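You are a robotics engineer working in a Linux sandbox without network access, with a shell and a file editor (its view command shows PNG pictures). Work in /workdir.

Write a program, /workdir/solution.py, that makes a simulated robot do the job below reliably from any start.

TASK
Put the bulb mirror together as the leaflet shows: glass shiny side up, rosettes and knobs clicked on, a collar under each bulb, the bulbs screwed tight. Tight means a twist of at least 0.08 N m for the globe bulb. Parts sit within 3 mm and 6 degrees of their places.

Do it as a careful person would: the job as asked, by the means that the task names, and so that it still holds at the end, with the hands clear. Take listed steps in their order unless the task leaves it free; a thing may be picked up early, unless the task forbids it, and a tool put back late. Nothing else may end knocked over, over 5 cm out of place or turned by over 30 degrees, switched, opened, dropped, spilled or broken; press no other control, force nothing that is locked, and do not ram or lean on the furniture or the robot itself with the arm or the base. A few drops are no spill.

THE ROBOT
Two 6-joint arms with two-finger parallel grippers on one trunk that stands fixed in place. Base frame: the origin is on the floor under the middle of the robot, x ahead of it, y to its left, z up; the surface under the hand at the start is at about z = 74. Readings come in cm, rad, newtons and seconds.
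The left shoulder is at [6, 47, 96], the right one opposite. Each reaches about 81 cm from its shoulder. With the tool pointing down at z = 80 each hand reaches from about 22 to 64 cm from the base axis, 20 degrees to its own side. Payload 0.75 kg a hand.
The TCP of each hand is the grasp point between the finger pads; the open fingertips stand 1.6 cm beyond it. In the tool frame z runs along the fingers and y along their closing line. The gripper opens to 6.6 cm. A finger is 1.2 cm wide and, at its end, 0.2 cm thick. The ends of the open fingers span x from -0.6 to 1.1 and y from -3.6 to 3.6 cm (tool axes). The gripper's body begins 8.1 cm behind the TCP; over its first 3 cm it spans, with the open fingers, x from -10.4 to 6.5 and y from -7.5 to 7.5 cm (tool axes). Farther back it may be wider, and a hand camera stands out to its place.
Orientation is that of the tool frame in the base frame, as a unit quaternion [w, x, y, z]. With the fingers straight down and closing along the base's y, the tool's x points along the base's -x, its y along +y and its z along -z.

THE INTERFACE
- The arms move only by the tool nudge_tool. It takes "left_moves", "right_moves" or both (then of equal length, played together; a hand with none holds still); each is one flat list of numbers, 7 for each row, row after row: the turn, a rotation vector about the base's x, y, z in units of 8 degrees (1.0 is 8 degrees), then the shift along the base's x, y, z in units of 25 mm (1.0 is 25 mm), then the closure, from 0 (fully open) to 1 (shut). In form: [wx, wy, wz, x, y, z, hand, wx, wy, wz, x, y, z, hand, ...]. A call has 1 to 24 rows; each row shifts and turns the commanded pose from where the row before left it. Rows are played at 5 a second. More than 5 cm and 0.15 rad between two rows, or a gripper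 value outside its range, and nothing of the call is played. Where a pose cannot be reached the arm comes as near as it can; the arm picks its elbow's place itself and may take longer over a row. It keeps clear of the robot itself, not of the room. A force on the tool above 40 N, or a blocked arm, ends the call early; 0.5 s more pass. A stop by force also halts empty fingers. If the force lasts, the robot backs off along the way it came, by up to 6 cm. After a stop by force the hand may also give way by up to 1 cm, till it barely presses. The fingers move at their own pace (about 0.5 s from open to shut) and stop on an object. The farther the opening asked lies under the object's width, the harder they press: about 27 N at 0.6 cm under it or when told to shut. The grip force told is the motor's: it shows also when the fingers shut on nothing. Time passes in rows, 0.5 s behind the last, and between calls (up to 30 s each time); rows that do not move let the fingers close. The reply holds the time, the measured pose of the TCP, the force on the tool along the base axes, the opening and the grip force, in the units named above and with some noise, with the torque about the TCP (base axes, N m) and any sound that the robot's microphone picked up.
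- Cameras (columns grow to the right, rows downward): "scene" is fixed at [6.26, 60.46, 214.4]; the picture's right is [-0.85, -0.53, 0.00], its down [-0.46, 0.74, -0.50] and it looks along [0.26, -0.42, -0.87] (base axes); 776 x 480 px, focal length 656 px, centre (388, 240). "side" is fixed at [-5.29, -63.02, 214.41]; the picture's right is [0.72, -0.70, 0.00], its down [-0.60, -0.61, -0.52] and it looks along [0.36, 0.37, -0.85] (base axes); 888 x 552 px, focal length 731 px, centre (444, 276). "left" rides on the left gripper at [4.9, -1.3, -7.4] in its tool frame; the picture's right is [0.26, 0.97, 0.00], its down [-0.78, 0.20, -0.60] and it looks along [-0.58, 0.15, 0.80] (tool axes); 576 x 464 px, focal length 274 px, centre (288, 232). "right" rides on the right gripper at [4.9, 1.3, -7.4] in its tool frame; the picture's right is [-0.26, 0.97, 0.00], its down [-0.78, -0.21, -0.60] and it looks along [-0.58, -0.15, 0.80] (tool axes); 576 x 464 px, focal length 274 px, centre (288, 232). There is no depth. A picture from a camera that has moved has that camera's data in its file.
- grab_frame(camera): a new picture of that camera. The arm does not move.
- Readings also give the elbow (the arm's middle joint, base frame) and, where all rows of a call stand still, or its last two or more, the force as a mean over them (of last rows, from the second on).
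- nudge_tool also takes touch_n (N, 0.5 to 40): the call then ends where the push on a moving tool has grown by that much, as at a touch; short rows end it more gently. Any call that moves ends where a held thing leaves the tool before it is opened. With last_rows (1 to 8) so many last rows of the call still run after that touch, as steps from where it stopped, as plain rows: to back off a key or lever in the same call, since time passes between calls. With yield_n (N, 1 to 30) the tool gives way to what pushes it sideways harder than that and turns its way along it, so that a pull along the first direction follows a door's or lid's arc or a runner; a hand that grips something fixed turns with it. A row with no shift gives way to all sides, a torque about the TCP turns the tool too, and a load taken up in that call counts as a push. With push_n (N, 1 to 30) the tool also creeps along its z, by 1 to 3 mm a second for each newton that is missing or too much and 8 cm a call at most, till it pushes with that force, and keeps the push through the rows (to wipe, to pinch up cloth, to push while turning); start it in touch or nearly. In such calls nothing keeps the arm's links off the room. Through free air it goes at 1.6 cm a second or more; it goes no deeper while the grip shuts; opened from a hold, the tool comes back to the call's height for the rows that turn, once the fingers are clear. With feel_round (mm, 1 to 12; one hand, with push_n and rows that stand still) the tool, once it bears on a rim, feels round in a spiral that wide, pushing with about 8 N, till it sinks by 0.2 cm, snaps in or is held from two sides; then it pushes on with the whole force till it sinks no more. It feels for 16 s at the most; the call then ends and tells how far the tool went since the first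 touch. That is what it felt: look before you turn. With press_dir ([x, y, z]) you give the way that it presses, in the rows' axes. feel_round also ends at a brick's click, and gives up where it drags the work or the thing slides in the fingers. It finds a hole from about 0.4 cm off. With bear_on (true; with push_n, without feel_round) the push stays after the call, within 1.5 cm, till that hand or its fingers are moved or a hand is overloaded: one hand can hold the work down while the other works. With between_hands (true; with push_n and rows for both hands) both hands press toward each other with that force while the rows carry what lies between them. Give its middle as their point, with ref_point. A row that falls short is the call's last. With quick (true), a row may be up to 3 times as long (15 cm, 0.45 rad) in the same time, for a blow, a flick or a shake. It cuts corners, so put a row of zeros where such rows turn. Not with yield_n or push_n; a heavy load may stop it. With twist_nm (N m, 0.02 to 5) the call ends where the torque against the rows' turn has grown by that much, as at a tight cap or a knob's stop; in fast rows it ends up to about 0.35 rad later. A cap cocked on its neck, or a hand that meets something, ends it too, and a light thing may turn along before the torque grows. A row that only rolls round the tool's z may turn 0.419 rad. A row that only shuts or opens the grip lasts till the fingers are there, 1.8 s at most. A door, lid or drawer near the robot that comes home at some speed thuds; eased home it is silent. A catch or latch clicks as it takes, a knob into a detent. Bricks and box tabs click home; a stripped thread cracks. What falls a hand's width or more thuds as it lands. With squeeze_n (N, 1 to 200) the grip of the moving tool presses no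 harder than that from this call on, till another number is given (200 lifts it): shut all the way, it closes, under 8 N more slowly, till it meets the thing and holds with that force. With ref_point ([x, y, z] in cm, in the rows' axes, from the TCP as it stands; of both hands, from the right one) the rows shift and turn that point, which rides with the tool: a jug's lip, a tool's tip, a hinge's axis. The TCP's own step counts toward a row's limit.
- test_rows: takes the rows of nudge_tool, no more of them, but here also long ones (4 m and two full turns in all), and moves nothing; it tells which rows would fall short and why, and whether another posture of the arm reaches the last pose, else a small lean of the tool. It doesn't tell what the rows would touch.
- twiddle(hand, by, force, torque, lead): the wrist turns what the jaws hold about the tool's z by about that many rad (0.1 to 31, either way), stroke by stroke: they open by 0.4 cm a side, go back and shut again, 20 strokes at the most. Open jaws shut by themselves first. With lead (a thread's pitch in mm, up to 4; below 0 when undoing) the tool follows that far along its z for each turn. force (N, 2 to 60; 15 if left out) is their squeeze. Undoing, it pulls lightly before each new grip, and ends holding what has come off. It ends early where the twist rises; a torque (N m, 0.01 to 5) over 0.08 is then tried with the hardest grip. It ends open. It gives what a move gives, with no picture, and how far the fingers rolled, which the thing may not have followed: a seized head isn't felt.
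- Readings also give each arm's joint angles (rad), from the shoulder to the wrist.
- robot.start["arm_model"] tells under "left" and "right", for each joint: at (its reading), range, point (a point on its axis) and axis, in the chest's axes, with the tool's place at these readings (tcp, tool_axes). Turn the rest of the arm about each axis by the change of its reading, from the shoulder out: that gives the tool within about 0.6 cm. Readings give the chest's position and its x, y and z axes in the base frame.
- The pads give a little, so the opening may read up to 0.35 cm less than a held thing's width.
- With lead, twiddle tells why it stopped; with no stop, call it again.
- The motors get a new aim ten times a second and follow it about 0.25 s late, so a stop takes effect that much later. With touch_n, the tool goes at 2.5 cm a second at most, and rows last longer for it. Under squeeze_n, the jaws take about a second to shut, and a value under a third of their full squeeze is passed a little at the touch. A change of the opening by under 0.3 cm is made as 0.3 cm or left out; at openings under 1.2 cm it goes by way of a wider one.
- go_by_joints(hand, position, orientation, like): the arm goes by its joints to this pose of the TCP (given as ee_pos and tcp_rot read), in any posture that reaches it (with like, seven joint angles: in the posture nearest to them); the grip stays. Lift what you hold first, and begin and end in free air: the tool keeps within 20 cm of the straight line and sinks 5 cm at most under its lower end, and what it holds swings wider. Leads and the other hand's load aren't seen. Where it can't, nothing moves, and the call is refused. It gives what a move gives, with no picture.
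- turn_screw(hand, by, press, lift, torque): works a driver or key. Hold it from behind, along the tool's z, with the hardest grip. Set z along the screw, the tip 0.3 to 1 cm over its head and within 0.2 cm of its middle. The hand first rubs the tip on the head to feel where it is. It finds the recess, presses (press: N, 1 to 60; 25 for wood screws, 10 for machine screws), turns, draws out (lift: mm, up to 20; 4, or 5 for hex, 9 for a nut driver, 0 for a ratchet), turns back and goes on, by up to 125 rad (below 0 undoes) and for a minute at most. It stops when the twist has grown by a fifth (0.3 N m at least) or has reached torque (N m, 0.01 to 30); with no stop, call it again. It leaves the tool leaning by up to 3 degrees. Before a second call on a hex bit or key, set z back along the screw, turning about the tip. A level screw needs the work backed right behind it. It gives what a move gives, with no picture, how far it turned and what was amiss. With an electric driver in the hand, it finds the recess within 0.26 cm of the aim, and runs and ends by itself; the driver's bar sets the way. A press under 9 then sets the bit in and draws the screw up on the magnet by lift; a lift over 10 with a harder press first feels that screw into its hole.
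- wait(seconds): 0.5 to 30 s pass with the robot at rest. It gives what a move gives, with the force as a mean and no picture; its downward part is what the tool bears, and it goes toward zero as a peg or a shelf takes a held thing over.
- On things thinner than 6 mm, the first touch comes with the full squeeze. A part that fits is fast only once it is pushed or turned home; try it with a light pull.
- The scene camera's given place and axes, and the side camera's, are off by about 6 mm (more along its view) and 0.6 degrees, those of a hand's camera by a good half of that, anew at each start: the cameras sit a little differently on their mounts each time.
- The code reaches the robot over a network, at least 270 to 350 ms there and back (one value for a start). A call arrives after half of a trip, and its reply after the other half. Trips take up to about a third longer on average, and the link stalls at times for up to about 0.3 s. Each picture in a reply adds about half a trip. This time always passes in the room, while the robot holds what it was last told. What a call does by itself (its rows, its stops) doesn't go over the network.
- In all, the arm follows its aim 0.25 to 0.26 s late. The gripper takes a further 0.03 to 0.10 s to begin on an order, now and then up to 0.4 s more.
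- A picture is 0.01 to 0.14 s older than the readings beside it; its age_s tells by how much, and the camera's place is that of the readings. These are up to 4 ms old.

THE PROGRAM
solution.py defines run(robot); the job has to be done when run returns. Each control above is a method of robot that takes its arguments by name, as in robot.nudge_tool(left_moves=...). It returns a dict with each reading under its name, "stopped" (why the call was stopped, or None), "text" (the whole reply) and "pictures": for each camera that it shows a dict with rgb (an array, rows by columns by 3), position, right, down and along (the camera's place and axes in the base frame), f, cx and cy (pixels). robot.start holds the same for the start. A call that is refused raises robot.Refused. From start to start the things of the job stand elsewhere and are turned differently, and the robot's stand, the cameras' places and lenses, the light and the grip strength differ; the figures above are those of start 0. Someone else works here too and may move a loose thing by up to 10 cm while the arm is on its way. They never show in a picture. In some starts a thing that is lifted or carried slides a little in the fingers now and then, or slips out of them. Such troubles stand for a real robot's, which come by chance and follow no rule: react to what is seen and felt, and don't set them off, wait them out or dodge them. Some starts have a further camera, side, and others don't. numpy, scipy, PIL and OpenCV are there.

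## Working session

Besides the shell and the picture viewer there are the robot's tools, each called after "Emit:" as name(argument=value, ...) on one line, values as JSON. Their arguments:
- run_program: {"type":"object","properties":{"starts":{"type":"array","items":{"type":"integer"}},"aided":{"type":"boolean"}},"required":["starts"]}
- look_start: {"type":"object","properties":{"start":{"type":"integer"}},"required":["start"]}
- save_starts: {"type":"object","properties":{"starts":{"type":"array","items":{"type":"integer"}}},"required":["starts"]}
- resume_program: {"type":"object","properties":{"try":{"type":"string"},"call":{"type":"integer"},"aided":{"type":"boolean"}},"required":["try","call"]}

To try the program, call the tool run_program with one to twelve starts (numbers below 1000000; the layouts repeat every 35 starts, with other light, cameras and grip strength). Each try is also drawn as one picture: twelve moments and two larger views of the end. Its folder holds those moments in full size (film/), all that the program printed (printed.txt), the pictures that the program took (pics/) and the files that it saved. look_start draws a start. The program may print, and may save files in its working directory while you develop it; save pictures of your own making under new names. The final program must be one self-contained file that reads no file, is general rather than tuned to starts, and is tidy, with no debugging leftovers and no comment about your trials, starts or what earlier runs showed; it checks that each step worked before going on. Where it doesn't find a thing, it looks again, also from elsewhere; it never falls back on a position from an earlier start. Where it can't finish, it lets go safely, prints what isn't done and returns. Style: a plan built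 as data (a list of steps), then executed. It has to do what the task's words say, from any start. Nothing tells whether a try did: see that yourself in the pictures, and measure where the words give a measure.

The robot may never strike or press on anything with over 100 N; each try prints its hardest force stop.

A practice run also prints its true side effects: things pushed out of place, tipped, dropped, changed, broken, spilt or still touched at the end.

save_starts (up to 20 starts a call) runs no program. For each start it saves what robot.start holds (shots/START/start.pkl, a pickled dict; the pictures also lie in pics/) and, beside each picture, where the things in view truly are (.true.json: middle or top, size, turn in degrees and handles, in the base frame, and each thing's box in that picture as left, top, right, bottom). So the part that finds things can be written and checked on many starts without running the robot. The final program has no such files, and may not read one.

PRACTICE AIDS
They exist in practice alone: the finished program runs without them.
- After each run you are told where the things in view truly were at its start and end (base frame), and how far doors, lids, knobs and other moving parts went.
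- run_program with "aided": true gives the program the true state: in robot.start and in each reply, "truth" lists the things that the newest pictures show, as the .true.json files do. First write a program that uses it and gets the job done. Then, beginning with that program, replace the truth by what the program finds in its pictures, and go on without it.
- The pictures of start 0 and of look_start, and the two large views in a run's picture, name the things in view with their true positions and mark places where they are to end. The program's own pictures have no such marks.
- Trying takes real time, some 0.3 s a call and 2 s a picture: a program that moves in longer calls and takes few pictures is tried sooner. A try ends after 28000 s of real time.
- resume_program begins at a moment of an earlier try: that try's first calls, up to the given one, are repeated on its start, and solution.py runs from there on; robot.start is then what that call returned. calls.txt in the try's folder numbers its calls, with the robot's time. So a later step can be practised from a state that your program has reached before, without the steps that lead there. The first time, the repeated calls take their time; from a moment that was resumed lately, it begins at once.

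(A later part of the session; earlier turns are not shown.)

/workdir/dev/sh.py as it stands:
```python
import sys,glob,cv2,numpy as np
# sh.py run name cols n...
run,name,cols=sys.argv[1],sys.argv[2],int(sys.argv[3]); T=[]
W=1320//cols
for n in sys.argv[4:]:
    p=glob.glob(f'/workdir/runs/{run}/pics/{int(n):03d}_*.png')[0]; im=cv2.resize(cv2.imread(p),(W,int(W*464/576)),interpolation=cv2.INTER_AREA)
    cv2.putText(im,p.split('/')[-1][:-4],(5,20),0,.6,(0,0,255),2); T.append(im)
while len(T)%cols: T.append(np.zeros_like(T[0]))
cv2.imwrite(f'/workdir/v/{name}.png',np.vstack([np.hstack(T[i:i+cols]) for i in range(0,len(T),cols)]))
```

```bash
cd /workdir; cat dev/src/f_routes.py
```

```text
# ---------------------------------------------------------------- grips and routes

SPINS = np.arange(-180, 180, 10) * DEG
DOWNWARD = tool_axes(*np.meshgrid(SPINS, np.arange(0, 41, 5) * DEG)).reshape(-1, 3, 3)
TIP = np.array([.35, 0, 1.6])
GLOBE_PAD = np.array([.22, 0, .15])
FINGER_SECTIONS = np.array([(1.6, -.14, .83, .2), (-2.5, -1.6, 1.7, 2.0), (-4, -2.2, 3.0, 3.0), (-7.3, -2.6, 3.2, 3.3)])[::-1]
HAND_BODY = np.vstack([box((-2.2, 2.2), np.linspace(-7.5, 7.5, 9), (-7.3, -10)),
                       box((4.3, 6.6), (-2.4, 0, 2.4), (-6.6, -8.7, -11)),
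                       box(np.linspace(-11.5, -3, 5), (-2.3, 2.3), (-9.5, -14)),
                       box((-3.2, 3.2), (-3.2, 3.2), (-12, -15, -18, -21, -24))])
HOP_COST, HARD_ROUTE, HARDEST_ROUTE = 3.0, 9.5, 11.5


def finger_points(width):
    """Points over both fingers in the tool's frame."""
    points = []
    for z in (1.6, .8, 0, -1.2, -2.5, -4, -5.6, -7.3):
        back, front, thick = (np.interp(z, FINGER_SECTIONS[:, 0], column) for column in FINGER_SECTIONS.T[1:])
        points.append(box((back, (back + front) / 2, front), width / 2 + np.array([0, thick]), (z,)))
    points = np.vstack(points)
    return np.vstack([points, points * (1, -1, 1)])


def crowding(poses, ground, width):
    """How near the hand comes to things at each of these poses; infinite where it would press on them."""
    fingers = finger_points(width)
    gaps = ground.room(poses(fingers), np.where(fingers[:, 2:] > .5, 4, 1.5)).min(-1) / .75
    body = ground.room(poses(HAND_BODY)).min(-1) / 2
    return np.where((body > .3) & (gaps > -1.2), 6 * ramp(gaps, 1, -1.2) ** 2 * 2.2 ** 2 + 5 * ramp(body, 1, .3) ** 2, np.inf)


def efforts(arm, poses, ground, width):
    """What it costs an arm to work at each of these poses, coming from above."""
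    costs = np.full(poses.p.shape[:-1], np.inf)
    possible = (poses.R[..., 2, 2] < .15) & (np.linalg.norm(poses.p - arm.shoulder, axis=-1) < arm.upper + arm.fore + arm.hand)
    costs[possible] = np.maximum(arm.strain(poses[possible]), arm.strain(poses[possible].shifted(UP * 4.5)))
    possible = np.isfinite(costs)
    costs[possible] += crowding(poses[possible], ground, width)
    return costs


def spun(grips):
    """Each pose of the tool in a part's frame, at all spins about the part's axis."""
    return Pose(np.zeros((len(SPINS), 3)), rot_z(SPINS)) @ Pose(grips.p[..., None, :], grips.R[..., None, :, :])


@dataclass(eq=False)
class Grip:
    """The tool's pose in a part's frame, the width that it holds, the opening that it comes with,
    what it costs for merely moving the part and for setting it into its slot, and how far it hides a bulb's neck."""
    pose: Pose
    width: float
    opening: float
    moving: float
    setting: float
    blind: float = 0.0


def side_grip(kind, lean, spare):
    """A grip on a part's upright side, leaning about the closing line."""
    tip = kind.tip_z + .5 * abs(np.sin(lean))
    depth = max(0, kind.grip_z - tip) / np.cos(lean)
    pose = pose_with(TIP - (0, 0, depth), UP * max(tip, kind.grip_z), tool_axes(0, lean))
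    cost = (lean / (45 * DEG)) ** 2
    return Grip(pose, 2 * kind.radius, 2 * kind.radius + spare, cost + 2.4 - 2 * spare, 2 * cost + 2.4 - 2 * spare)


def globe_grip(lean, twist=0.0, tight=False):
    """A grip on a bulb's globe; twist tips the closing line. A tight one needs less room and less reach."""
    pose = pose_with(GLOBE_PAD + (.08, 0, .6) if tight else GLOBE_PAD, BULB.middle, rot_x(twist) @ tool_axes(0, lean))
    cost = (twist / (20 * DEG)) ** 2 + (lean / (120 * DEG)) ** 2 + 1.5 * tight
    blind, flat = ramp(lean, 32 * DEG, 8 * DEG), ramp(abs(lean), 52 * DEG, 76 * DEG)
    return Grip(pose, 2 * GLOBE_R, 2 * GLOBE_R + (.7 if tight else 1.2), cost, 2 * cost + 5 * blind + 5 * flat, blind)


def thread_grip(lean):
    """A grip on the thread of a lying bulb, good only for moving it."""
    return Grip(pose_with(TIP - (0, 0, .3), UP * 1.45, tool_axes(0, lean)), 1.24, 2.6, 3.5, np.inf)


@cache
def skew_grips(ahead=1.05):
    """Fingertip grips on a lying bulb's globe, whose middle is so far ahead of the TCP; good only for moving it."""
    return [Grip(pose_with((.35, -.5 * np.sin(twist), ahead), BULB.middle, rot_x(twist) @ tool_axes(0, lean * DEG)),
                 2 * GLOBE_R, OPENING, 2.5 + (twist / (40 * DEG)) ** 2 + 4 * (abs(twist) > 40 * DEG), np.inf)
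            for twist in np.arange(-75, 76, 10) * DEG for lean in range(-120, 121, 8)]


@cache
def grips_of(kind):
    if kind is not BULB:
        return [side_grip(kind, lean * DEG, spare) for spare in (1.2, .7) for lean in range(-35, 51, 5)]
    return [globe_grip(lean * DEG, twist * DEG, tight) for tight in (False, True)
            for lean in range(-120, 121, 8) for twist in (0, 10, -10, 20, -20)] \
        + [thread_grip(side * lean * DEG) for side in (1, -1) for lean in range(72, 125, 6)]


@dataclass(eq=False)
class Site:
    """Where a part lies or may be put, and the slot, if it is one."""
    pose: Pose
    slot: Slot = None


@dataclass
class Hop:
    arm: Arm
    part: Part
    grip: Grip
    spin: float
    site: Site
    goal: Slot
    cost: float
    rolling: bool = False


def stopovers(table, ground, kind):
    """Free places where a part can be left for the other hand, or for another grip."""
    frame = table.eyes.frame
    if kind is not BULB:
        spots = frame([(-11.8, v, PLATE_Z) for v in np.arange(-15, 15.1, 2.5)])
        rims = ground.around(spots[:, None] + np.vstack([ring(r, 0) for r in (0, 1, kind.radius)]))[..., 3]
        return [Site(Pose(spot)) for spot, rim in zip(spots, rims) if rim.max() < PLATE_Z + .1]
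    sites = [Site(slot.pose(frame), slot) for slot in BULB_SLOTS if slot not in table.placed]
    uneven = (abs(ground.heights - MAT_Z) > .1) | (abs(frame.inverse()(GRID)[..., 1] + 31) > 12)
    room = cv2.distanceTransform((~uneven).astype(np.uint8), cv2.DIST_L2, 5) * CELL
    middle = GRID[np.unravel_index(room.argmax(), room.shape)]
    for azimuth in np.arange(0, 360, 30) * DEG:
        axis = level(azimuth) * np.sin(LYING_TILT) + UP * np.cos(LYING_TILT)
        sites.append(Site(part_at(BULB, middle + level(azimuth) * 1.2 + UP * (MAT_Z + GLOBE_R), axis).pose))
    return sites


def plan_hops(table, arms, parts, slot, grips):
    """For each of these parts that can be brought to a slot, the first hop of its easiest route."""
    kind, ground = slot.kind, table.ground()
    moving, setting = [grip.moving for grip in grips], [grip.setting for grip in grips]
    groups = [(opening, spun(stacked([grip.pose for grip in group])))
              for opening, group in itertools.groupby(grips, key=lambda grip: grip.opening)]

    def costs_at(site, ground):
        return [np.vstack([efforts(arm, site.pose @ poses, ground, opening) for opening, poses in groups]) for arm in arms]

    goal = Site(slot.pose(table.eyes.frame), slot)
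    sites = [goal] + [site for site in stopovers(table, ground, kind) if site.slot is not slot]
    taking = np.array([costs_at(site, ground) for site in sites]).min(-1)
    leaving = taking + np.array([moving if site.slot is None else setting for site in sites])[:, None]
    between = (taking[:, None] + leaving[None]).min((2, 3)) + HOP_COST
    to_go = np.where(np.arange(len(sites)) == 0, 0, np.inf)
    for _ in range(2):
        to_go = np.minimum(to_go, (between + to_go).min(1))
    hops = []
    for part in parts:
        picking = np.array(costs_at(Site(part.pose), table.ground(without=part)))
        totals = picking.min(-1) + leaving + to_go[:, None, None]
        totals[[site.slot is not None for site in sites]] += [12 * grip.blind * (part.axis[2] < .9) for grip in grips]
        totals[[site is not goal and norm(site.pose.p - part.pose.p) < 1 and site.pose.R[:, 2] @ part.axis > .92
                for site in sites]] = np.inf
        site, arm, grip = np.unravel_index(totals.argmin(), totals.shape)
        hops.append(Hop(arms[arm], part, grips[grip], SPINS[picking[arm, grip].argmin()], sites[site], slot, totals.min()))
    return [hop for hop in hops if np.isfinite(hop.cost)]


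def rolled(bulb, angle):
    """A lying bulb after it has rolled round by an angle, as a cone does."""
    apex = bulb.centre - unit(bulb.axis * (1, 1, 0)) * GLOBE_R * np.tan(LYING_TILT)
    return bulb.seen_from(pose_with(apex, apex, rot_z(angle)))


def rolling_shift(hand, start, end):
    """How a hand moves to roll a bulb from one place to another: fully along its closing line, but it draws back less."""
    shift, across = end.centre - start.centre, hand.R[..., 1] * (1, 1, 0)
    across = across / (np.linalg.norm(across, axis=-1, keepdims=True) + 1e-9)
    return .35 * shift + .85 * across * (across @ shift)[..., None]


def plan_rolls(table, arms, bulb, slot):
    """Hops that roll a lying bulb between the open fingertips to where it can be gripped."""
    rest = copy.copy(table)
    rest.loose = [part for part in table.loose if part is not bulb]
    ground = rest.ground()
    arcs = [[rolled(bulb, way * angle * DEG) for angle in (30, 45, 60)] for way in (1, -1)]
    ends = [end for arc in arcs
            for end in itertools.takewhile(lambda end: ground.room(np.vstack(end.solids) + UP * .6).min() > 0, arc)]
    cages = [(cage, 5 * (ahead - 1)) for ahead in (1.05, 1.5, 2.0) for cage in skew_grips(ahead)]
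    poses = bulb.pose @ spun(stacked([cage.pose for cage, _ in cages]))
    across = abs(poses.R[..., 1] @ unit(np.cross(UP, bulb.axis)))
    hops = []
    for onward in plan_hops(rest, arms, ends, slot, grips_of(BULB) + skew_grips()):
        costs = np.maximum(*(efforts(onward.arm, poses.shifted(rolling_shift(poses, bulb, end)), ground, OPENING)
                             for end in (bulb, onward.part)))
        costs += np.where(across > .55, 15 * (1 - across), np.inf) + [[shallow] for _, shallow in cages]
        cage, spin = np.unravel_index(costs.argmin(), costs.shape)
        cost = onward.cost + HOP_COST + .3 * max(0, costs.min() - 10)
        hops.append(Hop(onward.arm, bulb, cages[cage][0], SPINS[spin], Site(onward.part.pose), slot, cost, True))
    return [hop for hop in hops if np.isfinite(hop.cost)]


def plan_strokes(table, arms, slot):
    """The arm, the grip and the range of spins with which a bulb is best screwed in."""
    bulb = Part(BULB, slot.pose(table.eyes.frame))
    ground, best = table.ground(without=bulb), (np.inf, None)
    grips = [globe_grip(lean * DEG) for lean in range(15, 71, 5)]
    poses = spun(stacked([grip.pose for grip in grips]))
    for arm in arms:
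        costs = np.maximum(*(efforts(arm, bulb.pose.shifted(UP * down) @ poses, ground, grips[0].opening)
                             for down in (0, TIGHT_Z - slot.home)))
        for steps in range(3, 11):
            worst = np.max([np.roll(costs, -k, 1) for k in range(steps + 1)], axis=0) + 30 / steps
            grip, first = np.unravel_index(worst.argmin(), worst.shape)
            if worst.min() < best[0]:
                best = (worst.min(), (arm, grips[grip], SPINS[first] + np.arange(steps + 1) * (SPINS[1] - SPINS[0])))
    return best[1]


def plan_way(arm, goal, ground, load=()):
    """Joint angles along the lowest way to a posture that keeps the hand, and points that it carries, clear.

    Points that the map has inside a thing at either end of the way count only once they are out of it.
    """
    points = np.vstack([finger_points(arm.width), HAND_BODY, *load])

    def rising(q, height):
        pose = arm.true_pose(q)
        low, high = pose.shifted(UP * min(height, 3)), pose.shifted(UP * height - pose.R[:, 2] * max(height - 3, 0) / 2)
        inward = unit((arm.shoulder - pose.p) * (1, 1, 0))
        return next(filter(None, (arm.chain([pose, low, high.shifted(inward * back)], q) for back in (0, 3, 7))), None)

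    heights = (0, 3, 6, 9, 13, 18)
    rises = [{height: rising(q, height) for height in heights} for q in (arm.joints, goal)]
    best = (-np.inf, None)
    for up, down in sorted(itertools.product(heights, heights), key=lambda pair: sum(pair) + max(pair) / 4):
        if rises[0][up] and rises[1][down]:
            path = rises[0][up][:-1] + blend(rises[0][up][-1], rises[1][down][-1]) + rises[1][down][-2::-1]
            poses = stacked([arm.true_pose(q) for q in path])
            rooms = ground.room(poses(points))
            for onward in (rooms, rooms[::-1]):
                onward[np.logical_and.accumulate(onward < 2) & (onward[0] < -1)] = GAPS[-1]
            room = rooms.min(1)
            wanted = np.min([room[end] + .35 * np.linalg.norm(poses.p - poses.p[end], axis=1) - .55 for end in (0, -1)], axis=0)
            spare = (room - np.minimum(wanted, 2.2)).min()
            if spare >= 0:
                return path
            best = max(best, (spare, path), key=lambda entry: entry[0])
    if best[0] < -1.25:
        raise Trouble(f"the {arm.name} arm finds no clear way")
    return best[1]


def plan_look(arm, ground, target, distance, azimuth, lean=0.0, roll=0.0):
    """A posture from which the hand's camera sees a point, turned about as asked."""
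    azimuths, leans = np.meshgrid(azimuth + np.arange(-40, 41, 10) * DEG, lean + np.arange(-20, 51, 5) * DEG)
    R = tool_axes(azimuths, leans, roll)
    sight = np.array([4.9, -1.3 * arm.side, -7.4]) + distance * unit((-.42, .13 * arm.side, .9))
    poses = Pose(target - R @ sight, R)
    costs = efforts(arm, poses, ground, OPENING) + ((azimuths - azimuth) / .4) ** 2 + ((leans - lean) / .3) ** 2
    costs[ground.room(poses(finger_points(OPENING))).min(-1) < 2] = np.inf
    return arm.solve(poses[np.unravel_index(costs.argmin(), costs.shape)]) if np.isfinite(costs.min()) else None
```

```bash
cd /workdir; ls runs/055_start799/pics | grep png | sed 's/.png//' | sort -n | awk -F_ '$1>=620 && $1<=1130' | tr '\n' ' ' | fold -w 200; echo; cat dev/src/g_hands.py; cat dev/src/j_plan.py
```

```text
621_right 624_left 626_left 629_right 631_right 633_right 639_right 641_right 643_right 651_right 655_right 658_left 666_left 668_left 670_left 679_left 683_left 686_left 743_left 746_right 752_right 
754_right 756_right 766_right 770_right 773_right 848_right 850_right 856_right 858_right 860_right 866_right 870_right 874_left 880_left 882_left 884_left 890_left 894_left 896_left 950_left 953_righ
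t 961_right 964_right 970_right 972_right 974_right 976_right 982_right 984_right 987_right 994_right 998_right 1000_right 1056_right 1059_right 1068_right 1070_right 1078_left 1081_right 1083_right 1
085_right 1087_right 1089_right 1091_right 1093_right 1095_right 1098_right 1100_right 1102_right 1106_left 1108_left 1111_right 1113_right 1115_right 1117_right 1120_left 1122_left 1124_left 1127_rig
ht 1129_right 


# ---------------------------------------------------------------- moving about and looking

PARK = np.array([25, 55, 105])
SURE, UNSURE = .78, .77
CALIBRATION_LOOKS = [(-10, 2, 102, 0, 0, 0), (-10, 4, 92, 0, -10, 0), (-10, 10, 92, -50, 10, 0),
                     (-6, 16, 90, -70, 20, 0), (8, 12, 90, -30, 10, -90), (-12, -2, 88, -30, 15, 80)]
LEFT_LOOKS = [(-9, 32, 24, -10, 0, 0), (-9, 30, 22, -70, 0, 0), (5, 32, 32, 0, 0, 0), (5, 30, 28, -60, 0, 0),
              (-10, 38, 26, 40, 0, 0)]
RIGHT_LOOKS = [(-8, -33, 26, 0, 0, 0), (-8, -31, 24, 60, 0, 0), (6, -44, 28, -35, 0, 0), (6, -33, 28, 45, 0, 0),
               (20, -36, 28, -10, 5, 0), (20, -33, 28, 30, 10, 0), (16, -36, 26, 15, 30, 130), (10, -42, 27, 0, 20, -120)]
FRAME_LOOKS = [(-5, 6, 28, -20, 0, 0), (4, 8, 26, -70, 5, 0), (-5, -6, 28, 20, 0, 0), (4, -8, 26, 70, 5, 0)]
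RIM_LOOKS = [(-17, 20, 26, -60, 0, 0), (-5, 50, 30, 20, 0, 0), (20, 32, 30, -10, 10, 0),
             (-17, -20, 26, 60, 0, 0), (-8, -52, 30, -30, 0, 0), (26, -40, 28, 0, 20, 0)]


class Hands:
    """Both arms, with what they know of the table."""

    def __init__(self, robot):
        self.robot = robot
        self.arms = self.left, self.right = Arm(robot, "left"), Arm(robot, "right")
        self.eyes = Eyes(robot, {arm.name: arm for arm in self.arms})
        self.table = Table(self.eyes)
        self.first_place = None

    def travel(self, arm, q, speed=26.0):
        if q is None:
            raise Trouble(f"the {arm.name} arm cannot get there")
        if arm.astray and arm.pose.p[2] > 84:
            arm.jump(arm.joints)
        load = arm.load.solids if arm.load else []
        arm.follow(plan_way(arm, q, self.table.ground(), load)[1:], speed)

    def park(self, arm):
        place = PARK * (1, arm.side, 1)
        if norm(arm.pose.p - place) > 5:
            self.travel(arm, arm.solve(Pose(place, tool_axes(0))))

    def go(self, arm, q):
        """Takes one arm through free air to a posture, with the other one out of the way."""
        self.park(self.left if arm is self.right else self.right)
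        self.travel(arm, q)

    def look(self, arm):
        return self.eyes.look(arm, lambda view: self.table.landmarks(view, [arm.load.seen_from(view.tool)] if arm.load else []))

    def look_round(self, looks):
        """Pictures of places (u, v) of the frame's axes, each from a distance, an azimuth, a lean and a roll."""
        views = []
        for u, v, distance, *angles in looks:
            arm = self.left if v > 0 else self.right
            q = plan_look(arm, self.table.ground(), self.eyes.frame((u, v, 75.5)), distance, *np.array(angles) * DEG)
            if q is not None:
                arm.closure = arm.closure if arm.load else 0
                self.go(arm, q)
                views.append(self.look(arm))
        return views

    def calibrate_cameras(self):
        for arm in self.arms:
            for azimuth in (0, 25, -20):
                arm.jump(arm.solve(Pose((48, 56 * arm.side, 108), tool_axes(azimuth * DEG * arm.side, 55 * DEG))))
                views = []
                for width in (3.4, OPENING):
                    arm.grip(width)
                    views.append((self.eyes.grab(arm.name), arm.width))
                if self.eyes.calibrate_mount(arm, views):
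                    break

    def calibrate_arms(self):
        """Finds the frame, then learns each arm's errors from pictures of it."""
        for place in find_frame(self.eyes.grab("scene")):
            self.eyes.guess_frame(place)
            self.table.assume_floor()
            if self.look_from(self.left, *CALIBRATION_LOOKS[0]).registered:
                break
        for arm in self.arms:
            views = [self.look_from(arm, *look) for look in CALIBRATION_LOOKS[arm is self.left:]]
            if sum(view.registered for view in views) < 3:
                raise Trouble(f"the {arm.name} hand does not see the frame")
        self.first_place = self.eyes.frame.p

    def check_frame(self):
        """Looks at the frame, unless it has been seen since it was last touched."""
        arm = min(self.arms, key=lambda arm: arm.pose.p[2])
        for look in FRAME_LOOKS:
            if self.eyes.in_doubt and look[1] * arm.side > 0:
                self.look_round([look])
        if self.eyes.in_doubt:
            self.follow_frame()

    def follow_frame(self):
        """Finds the frame again, in case it has been moved."""
        self.eyes.doubt_frame(.7)
        if any(view.registered for view in self.look_round(FRAME_LOOKS[::2])):
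            return
        for arm in self.arms:
            self.park(arm)
        for place in [*find_frame(self.eyes.grab("scene")), self.eyes.state[:3].copy()]:
            self.eyes.guess_frame(place)
            if sum(view.registered for view in self.look_round(FRAME_LOOKS)) > 1:
                return
        raise Trouble("the frame cannot be found")

    def look_from(self, arm, u, v, z, azimuth, lean, roll):
        """A picture with the tool at a place over the frame, or as near to it as the arm comes with ease."""
        place = self.eyes.frame((u, v * arm.side, z))
        R = tool_axes(azimuth * DEG * arm.side, lean * DEG, -roll * DEG * arm.side)
        inward = unit((arm.shoulder - place) * (1, 1, 0))
        postures = (arm.solve(Pose(place + inward * back, R)) for back in range(40))
        self.go(arm, next((q for q in postures if q is not None and q[2] > .6), None))
        return self.look(arm)

    def map_table(self):
        """Finds the glass and the loose parts, and maps what stays put. Bulbs are in the way, so all are looked for now."""
        left, right = self.look_round(LEFT_LOOKS), self.look_round(RIGHT_LOOKS)
        frame, table = self.eyes.frame, self.table
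        self.spot_glass(left)
        table.loose = self.spot(left, (ROSETTE, WHITE_KNOB, ORANGE_KNOB), 1) + self.spot(right, (COLLAR, BULB, STAND), -1)
        table.floor = map_floor(left + right, frame, table.solids())
        table.loose = [table.at_rest(part) for part in table.loose]
        if len(self.sure_parts(BULB)) < len(BULB_SLOTS):
            self.search(BULB)
            table.floor = map_floor(left + right, frame, table.solids())

    def spot_glass(self, views):
        middle = self.eyes.frame.p[:2]
        guesses = find_glass(views, middle + (-22, 10), middle + (34, 58), GLASS_RACK_Z + GLASS_THICK)
        pose, share = fit_glass(views, guesses, (.4, .4, .15, .003, .003, .03))
        self.table.loose_glass = pose if share > .5 else None
        if share > .5 and self.table.rack is None:
            self.table.rack = Pose(pose.p * (1, 1, 0), pose.R)

    def spot(self, views, kinds, side):
        """The loose parts of these kinds in pictures of one side of the table (1 or -1), or of all of it (0)."""
        frame, mounted = self.eyes.frame, self.table.mounted()
        covers = [solid for part in mounted for solid in part.solids]
        views = [view.without(covers + [frame(solid) for solid in SOCKET_SOLIDS + sum(SEAT_SOLIDS, [])], 1) for view in views]
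        low, high = frame.p[:2] + (-26, 17 if side > 0 else -62), frame.p[:2] + (35, -17 if side < 0 else 58)
        parts = [part for kind in kinds for part in find_parts(views, kind, frame, low, high)]
        loose = distinct(mounted + [part for part in parts if part.match > .5 and part.kind is not STAND])
        return [part for part in parts if part in loose or part.kind is STAND]

    def look_near(self, point):
        """Two pictures of a point from close by."""
        u, v, _ = self.eyes.frame.inverse()(point)
        bearing = heading(point - (self.left if v > 0 else self.right).shoulder) / DEG
        return self.look_round([(u, v, 20, bearing + turn, 0, 0) for turn in (-35, 35)])

    def look_closer(self, part):
        """Replaces a part of which the pictures left a doubt by what near ones show, if they show it."""
        table, views = self.table, self.look_near(part.centre)
        table.loose.remove(part)
        seen = settle_on(views, part.kind, part.centre, self.eyes.frame, part.axis)
        if seen.match > .55:
            table.loose.append(table.at_rest(Part(seen.kind, seen.pose, max(seen.match, SURE))))

    def search(self, kind, hints=()):
        """Looks again for the parts of a kind, ever more widely, till all that are still needed are found.

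        If some are lacking even then, it looks closely where they were last seen and at the poses in hints.
        """
        table, views = self.table, []
        hints = [*hints, *(part.pose for part in table.loose if part.kind is kind)]
        side = -1 if kind in (COLLAR, BULB) else 1
        near, far = (LEFT_LOOKS, RIGHT_LOOKS)[::side]

        def all_found():
            return len(self.sure_parts(kind)) >= len(table.missing(kind))

        for looks, region in ((near, side), (FRAME_LOOKS, 0), (RIM_LOOKS + far, 0)):
            views += self.look_round(looks)
            others = [part for part in table.loose if part.kind is not kind]
            found = distinct(self.spot(views, [kind], region)
                             + [part for part in others if (kind, part.kind) != (BULB, STAND)])
            table.loose = others + [table.at_rest(part) for part in found if part.kind is kind]
            if all_found():
                return
        for guess in (Part(kind, pose, 0) for pose in hints):
            known = [part for part in table.loose + table.mounted() if part.kind is kind]
            if not all_found() and guess in distinct(known + [guess]):
                table.loose.append(guess)
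                self.look_closer(guess)

    def sure_parts(self, kind):
        """The loose parts of a kind, no more than are needed; while some are lacking, doubtful ones get a closer look."""
        needed = len(self.table.missing(kind))
        while True:
            parts = distinct([part for part in self.table.loose if part.kind is kind])[:needed]
            doubtful = [part for part in parts if part.match < SURE]
            if not doubtful:
                return parts
            self.look_closer(doubtful[0])


# ---------------------------------------------------------------- the plan

TRIES = 8


@dataclass(eq=False)
class Step:
    """Something to do, perhaps for a slot. done(table) tells whether it still holds; without, once is enough."""
    name: str
    action: object
    done: object = None
    slot: Slot = None
    finished: bool = False

    def is_done(self, job):
        return self.done(job.table) if self.done else self.finished

    def carry_out(self, job):
        self.action(job, *[self.slot] * bool(self.slot))
        self.finished = True


def steps_for(slot):
    """A part is set in its place, and then made fast unless it is a collar."""
    name = f"the {slot.kind.name} at {slot.at}"
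    steps = [Step(f"set {name}", Assembler.fit, lambda table: slot in table.placed, slot)]
    if slot.clicks:
        steps.append(Step(f"click on {name}", Assembler.press_home, lambda table: slot in table.fast, slot))
    if slot.kind is BULB:
        steps.append(Step(f"screw tight {name}", Assembler.tighten, lambda table: slot in table.fast, slot))
    return steps


def build_plan():
    """The leaflet's steps in order; far places come first, so that the hands never reach over a bulb."""
    return [Step("calibrate the cameras", Assembler.calibrate_cameras),
            Step("find the frame", Assembler.calibrate_arms),
            Step("map the table", Assembler.map_table),
            Step("bring the frame within reach", Assembler.draw_frame_nearer),
            Step("lay the glass", Assembler.lay_glass, Table.has_glass_on_frame),
            Step("seat the glass", Assembler.seat_glass, lambda table: table.glass_seated),
            *(step for slot in ROSETTE_SLOTS + COLLAR_SLOTS for step in steps_for(slot)),
            Step("check the collars", Assembler.inspect),
            *(step for slot in BULB_SLOTS + KNOB_SLOTS for step in steps_for(slot))]


def execute(job, plan):
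    """Always does the first step that is not done, till one fails too often.

    Whatever has gone wrong, the hands are freed and the table is looked over before the next try.
    """
    failures, troubled = Counter(), False
    while step := next((step for step in plan if not step.is_done(job)), None):
        if max(failures.values(), default=0) >= TRIES:
            break
        try:
            if troubled:
                job.recover(step.slot)
            step.carry_out(job)
            troubled = False
        except Exception as trouble:
            print(f"{step.name}: {trouble}")
            failures[step] += 1
            troubled = True


def run(robot):
    job, plan = Assembler(robot), build_plan()
    execute(job, plan)
    with suppress(Exception):
        job.stand_clear()
    left = [step.name for step in plan if not step.is_done(job)]
    print("Not done: " + "; ".join(left) if left else "The mirror is put together.")
```

```bash
cd /workdir; python3 dev/sh.py 055_start799 a 5 746 752 754 756 848 850 856 858 860 953 961 964 970 972 974 976 982 984 987 994 1056 1059 1068 1070 1081; sed -n 945,1075p runs/055_start799/calls.txt | awk '{printf "%s %s %s | ", $1,$2,substr($4,1,1)}' | fold -w 200
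```

```text
945 1986.9 n | 946 1988.5 n | 947 1992.7 n | 948 1995.1 n | 949 1999.4 n | 950 2001.0 n | 951 2005.3 n | 952 2007.9 n | 953 2012.2 n | 954 2014.2 n | 955 2018.4 n | 956 2020.8 n | 957 2025.1 n | 958 2
026.7 n | 959 2031.0 n | 960 2033.6 n | 961 2037.8 n | 962 2039.7 n | 963 2043.9 n | 964 2046.3 n | 965 2050.6 n | 966 2052.0 n | 967 2056.3 n | 968 2058.7 n | 969 2062.9 n | 970 2064.6 n | 971 2068.9
 n | 972 2071.5 n | 973 2075.7 n | 974 2077.3 n | 975 2081.6 n | 976 2084.0 n | 977 2088.8 n | 978 2090.4 n | 979 2094.6 n | 980 2097.0 n | 981 2101.5 n | 982 2102.9 n | 983 2107.1 n | 984 2109.6 n | 
985 2114.4 n | 986 2115.6 n | 987 2117.0 n | 988 2119.0 n | 989 2119.3 g | 990 2150.4 n | 991 2150.7 g | 992 2152.3 n | 993 2153.5 n | 994 2154.7 n | 995 2159.3 n | 996 2160.7 n | 997 2162.4 n | 998 2
164.4 n | 999 2167.2 n | 1000 2167.5 g | 1001 2170.1 n | 1002 2170.3 g | 1003 2184.6 n | 1004 2185.8 n | 1005 2187.2 n | 1006 2189.2 n | 1007 2190.6 n | 1008 2194.7 n | 1009 2198.4 n | 1010 2198.7 g |
 1011 2203.1 n | 1012 2207.6 n | 1013 2207.9 g | 1014 2211.0 n | 1015 2211.3 g | 1016 2214.7 n | 1017 2215.0 g | 1018 2219.6 n | 1019 2219.9 g | 1020 2223.9 n | 1021 2224.2 g | 1022 2227.8 n | 1023 22
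28.1 g | 1024 2231.0 n | 1025 2231.3 g | 1026 2237.2 n | 1027 2237.5 g | 1028 2243.6 n | 1029 2246.8 n | 1030 2247.1 g | 1031 2254.7 n | 1032 2255.0 g | 1033 2257.7 n | 1034 2258.0 g | 1035 2262.7 n |
 1036 2266.5 n | 1037 2266.9 g | 1038 2270.5 n | 1039 2270.8 g | 1040 2275.2 n | 1041 2279.8 n | 1042 2280.1 g | 1043 2283.0 n | 1044 2283.3 g | 1045 2290.7 n | 1046 2291.0 g | 1047 2293.7 n | 1048 22
94.0 g | 1049 2298.5 n | 1050 2301.7 n | 1051 2302.0 g | 1052 2306.2 n | 1053 2306.5 g | 1054 2309.4 n | 1055 2309.7 g | 1056 2313.6 n | 1057 2317.3 n | 1058 2317.6 g | 1059 2322.0 n | 1060 2322.3 g |
 1061 2325.3 n | 1062 2325.6 g | 1063 2329.6 n | 1064 2332.3 n | 1065 2332.7 g | 1066 2336.2 n | 1067 2336.5 g | 1068 2340.3 n | 1069 2340.6 g | 1070 2344.1 n | 1071 2344.4 g | 1072 2349.3 n | 1073 23
49.6 g | 1074 2356.7 n | 1075 2361.7 n | 
```

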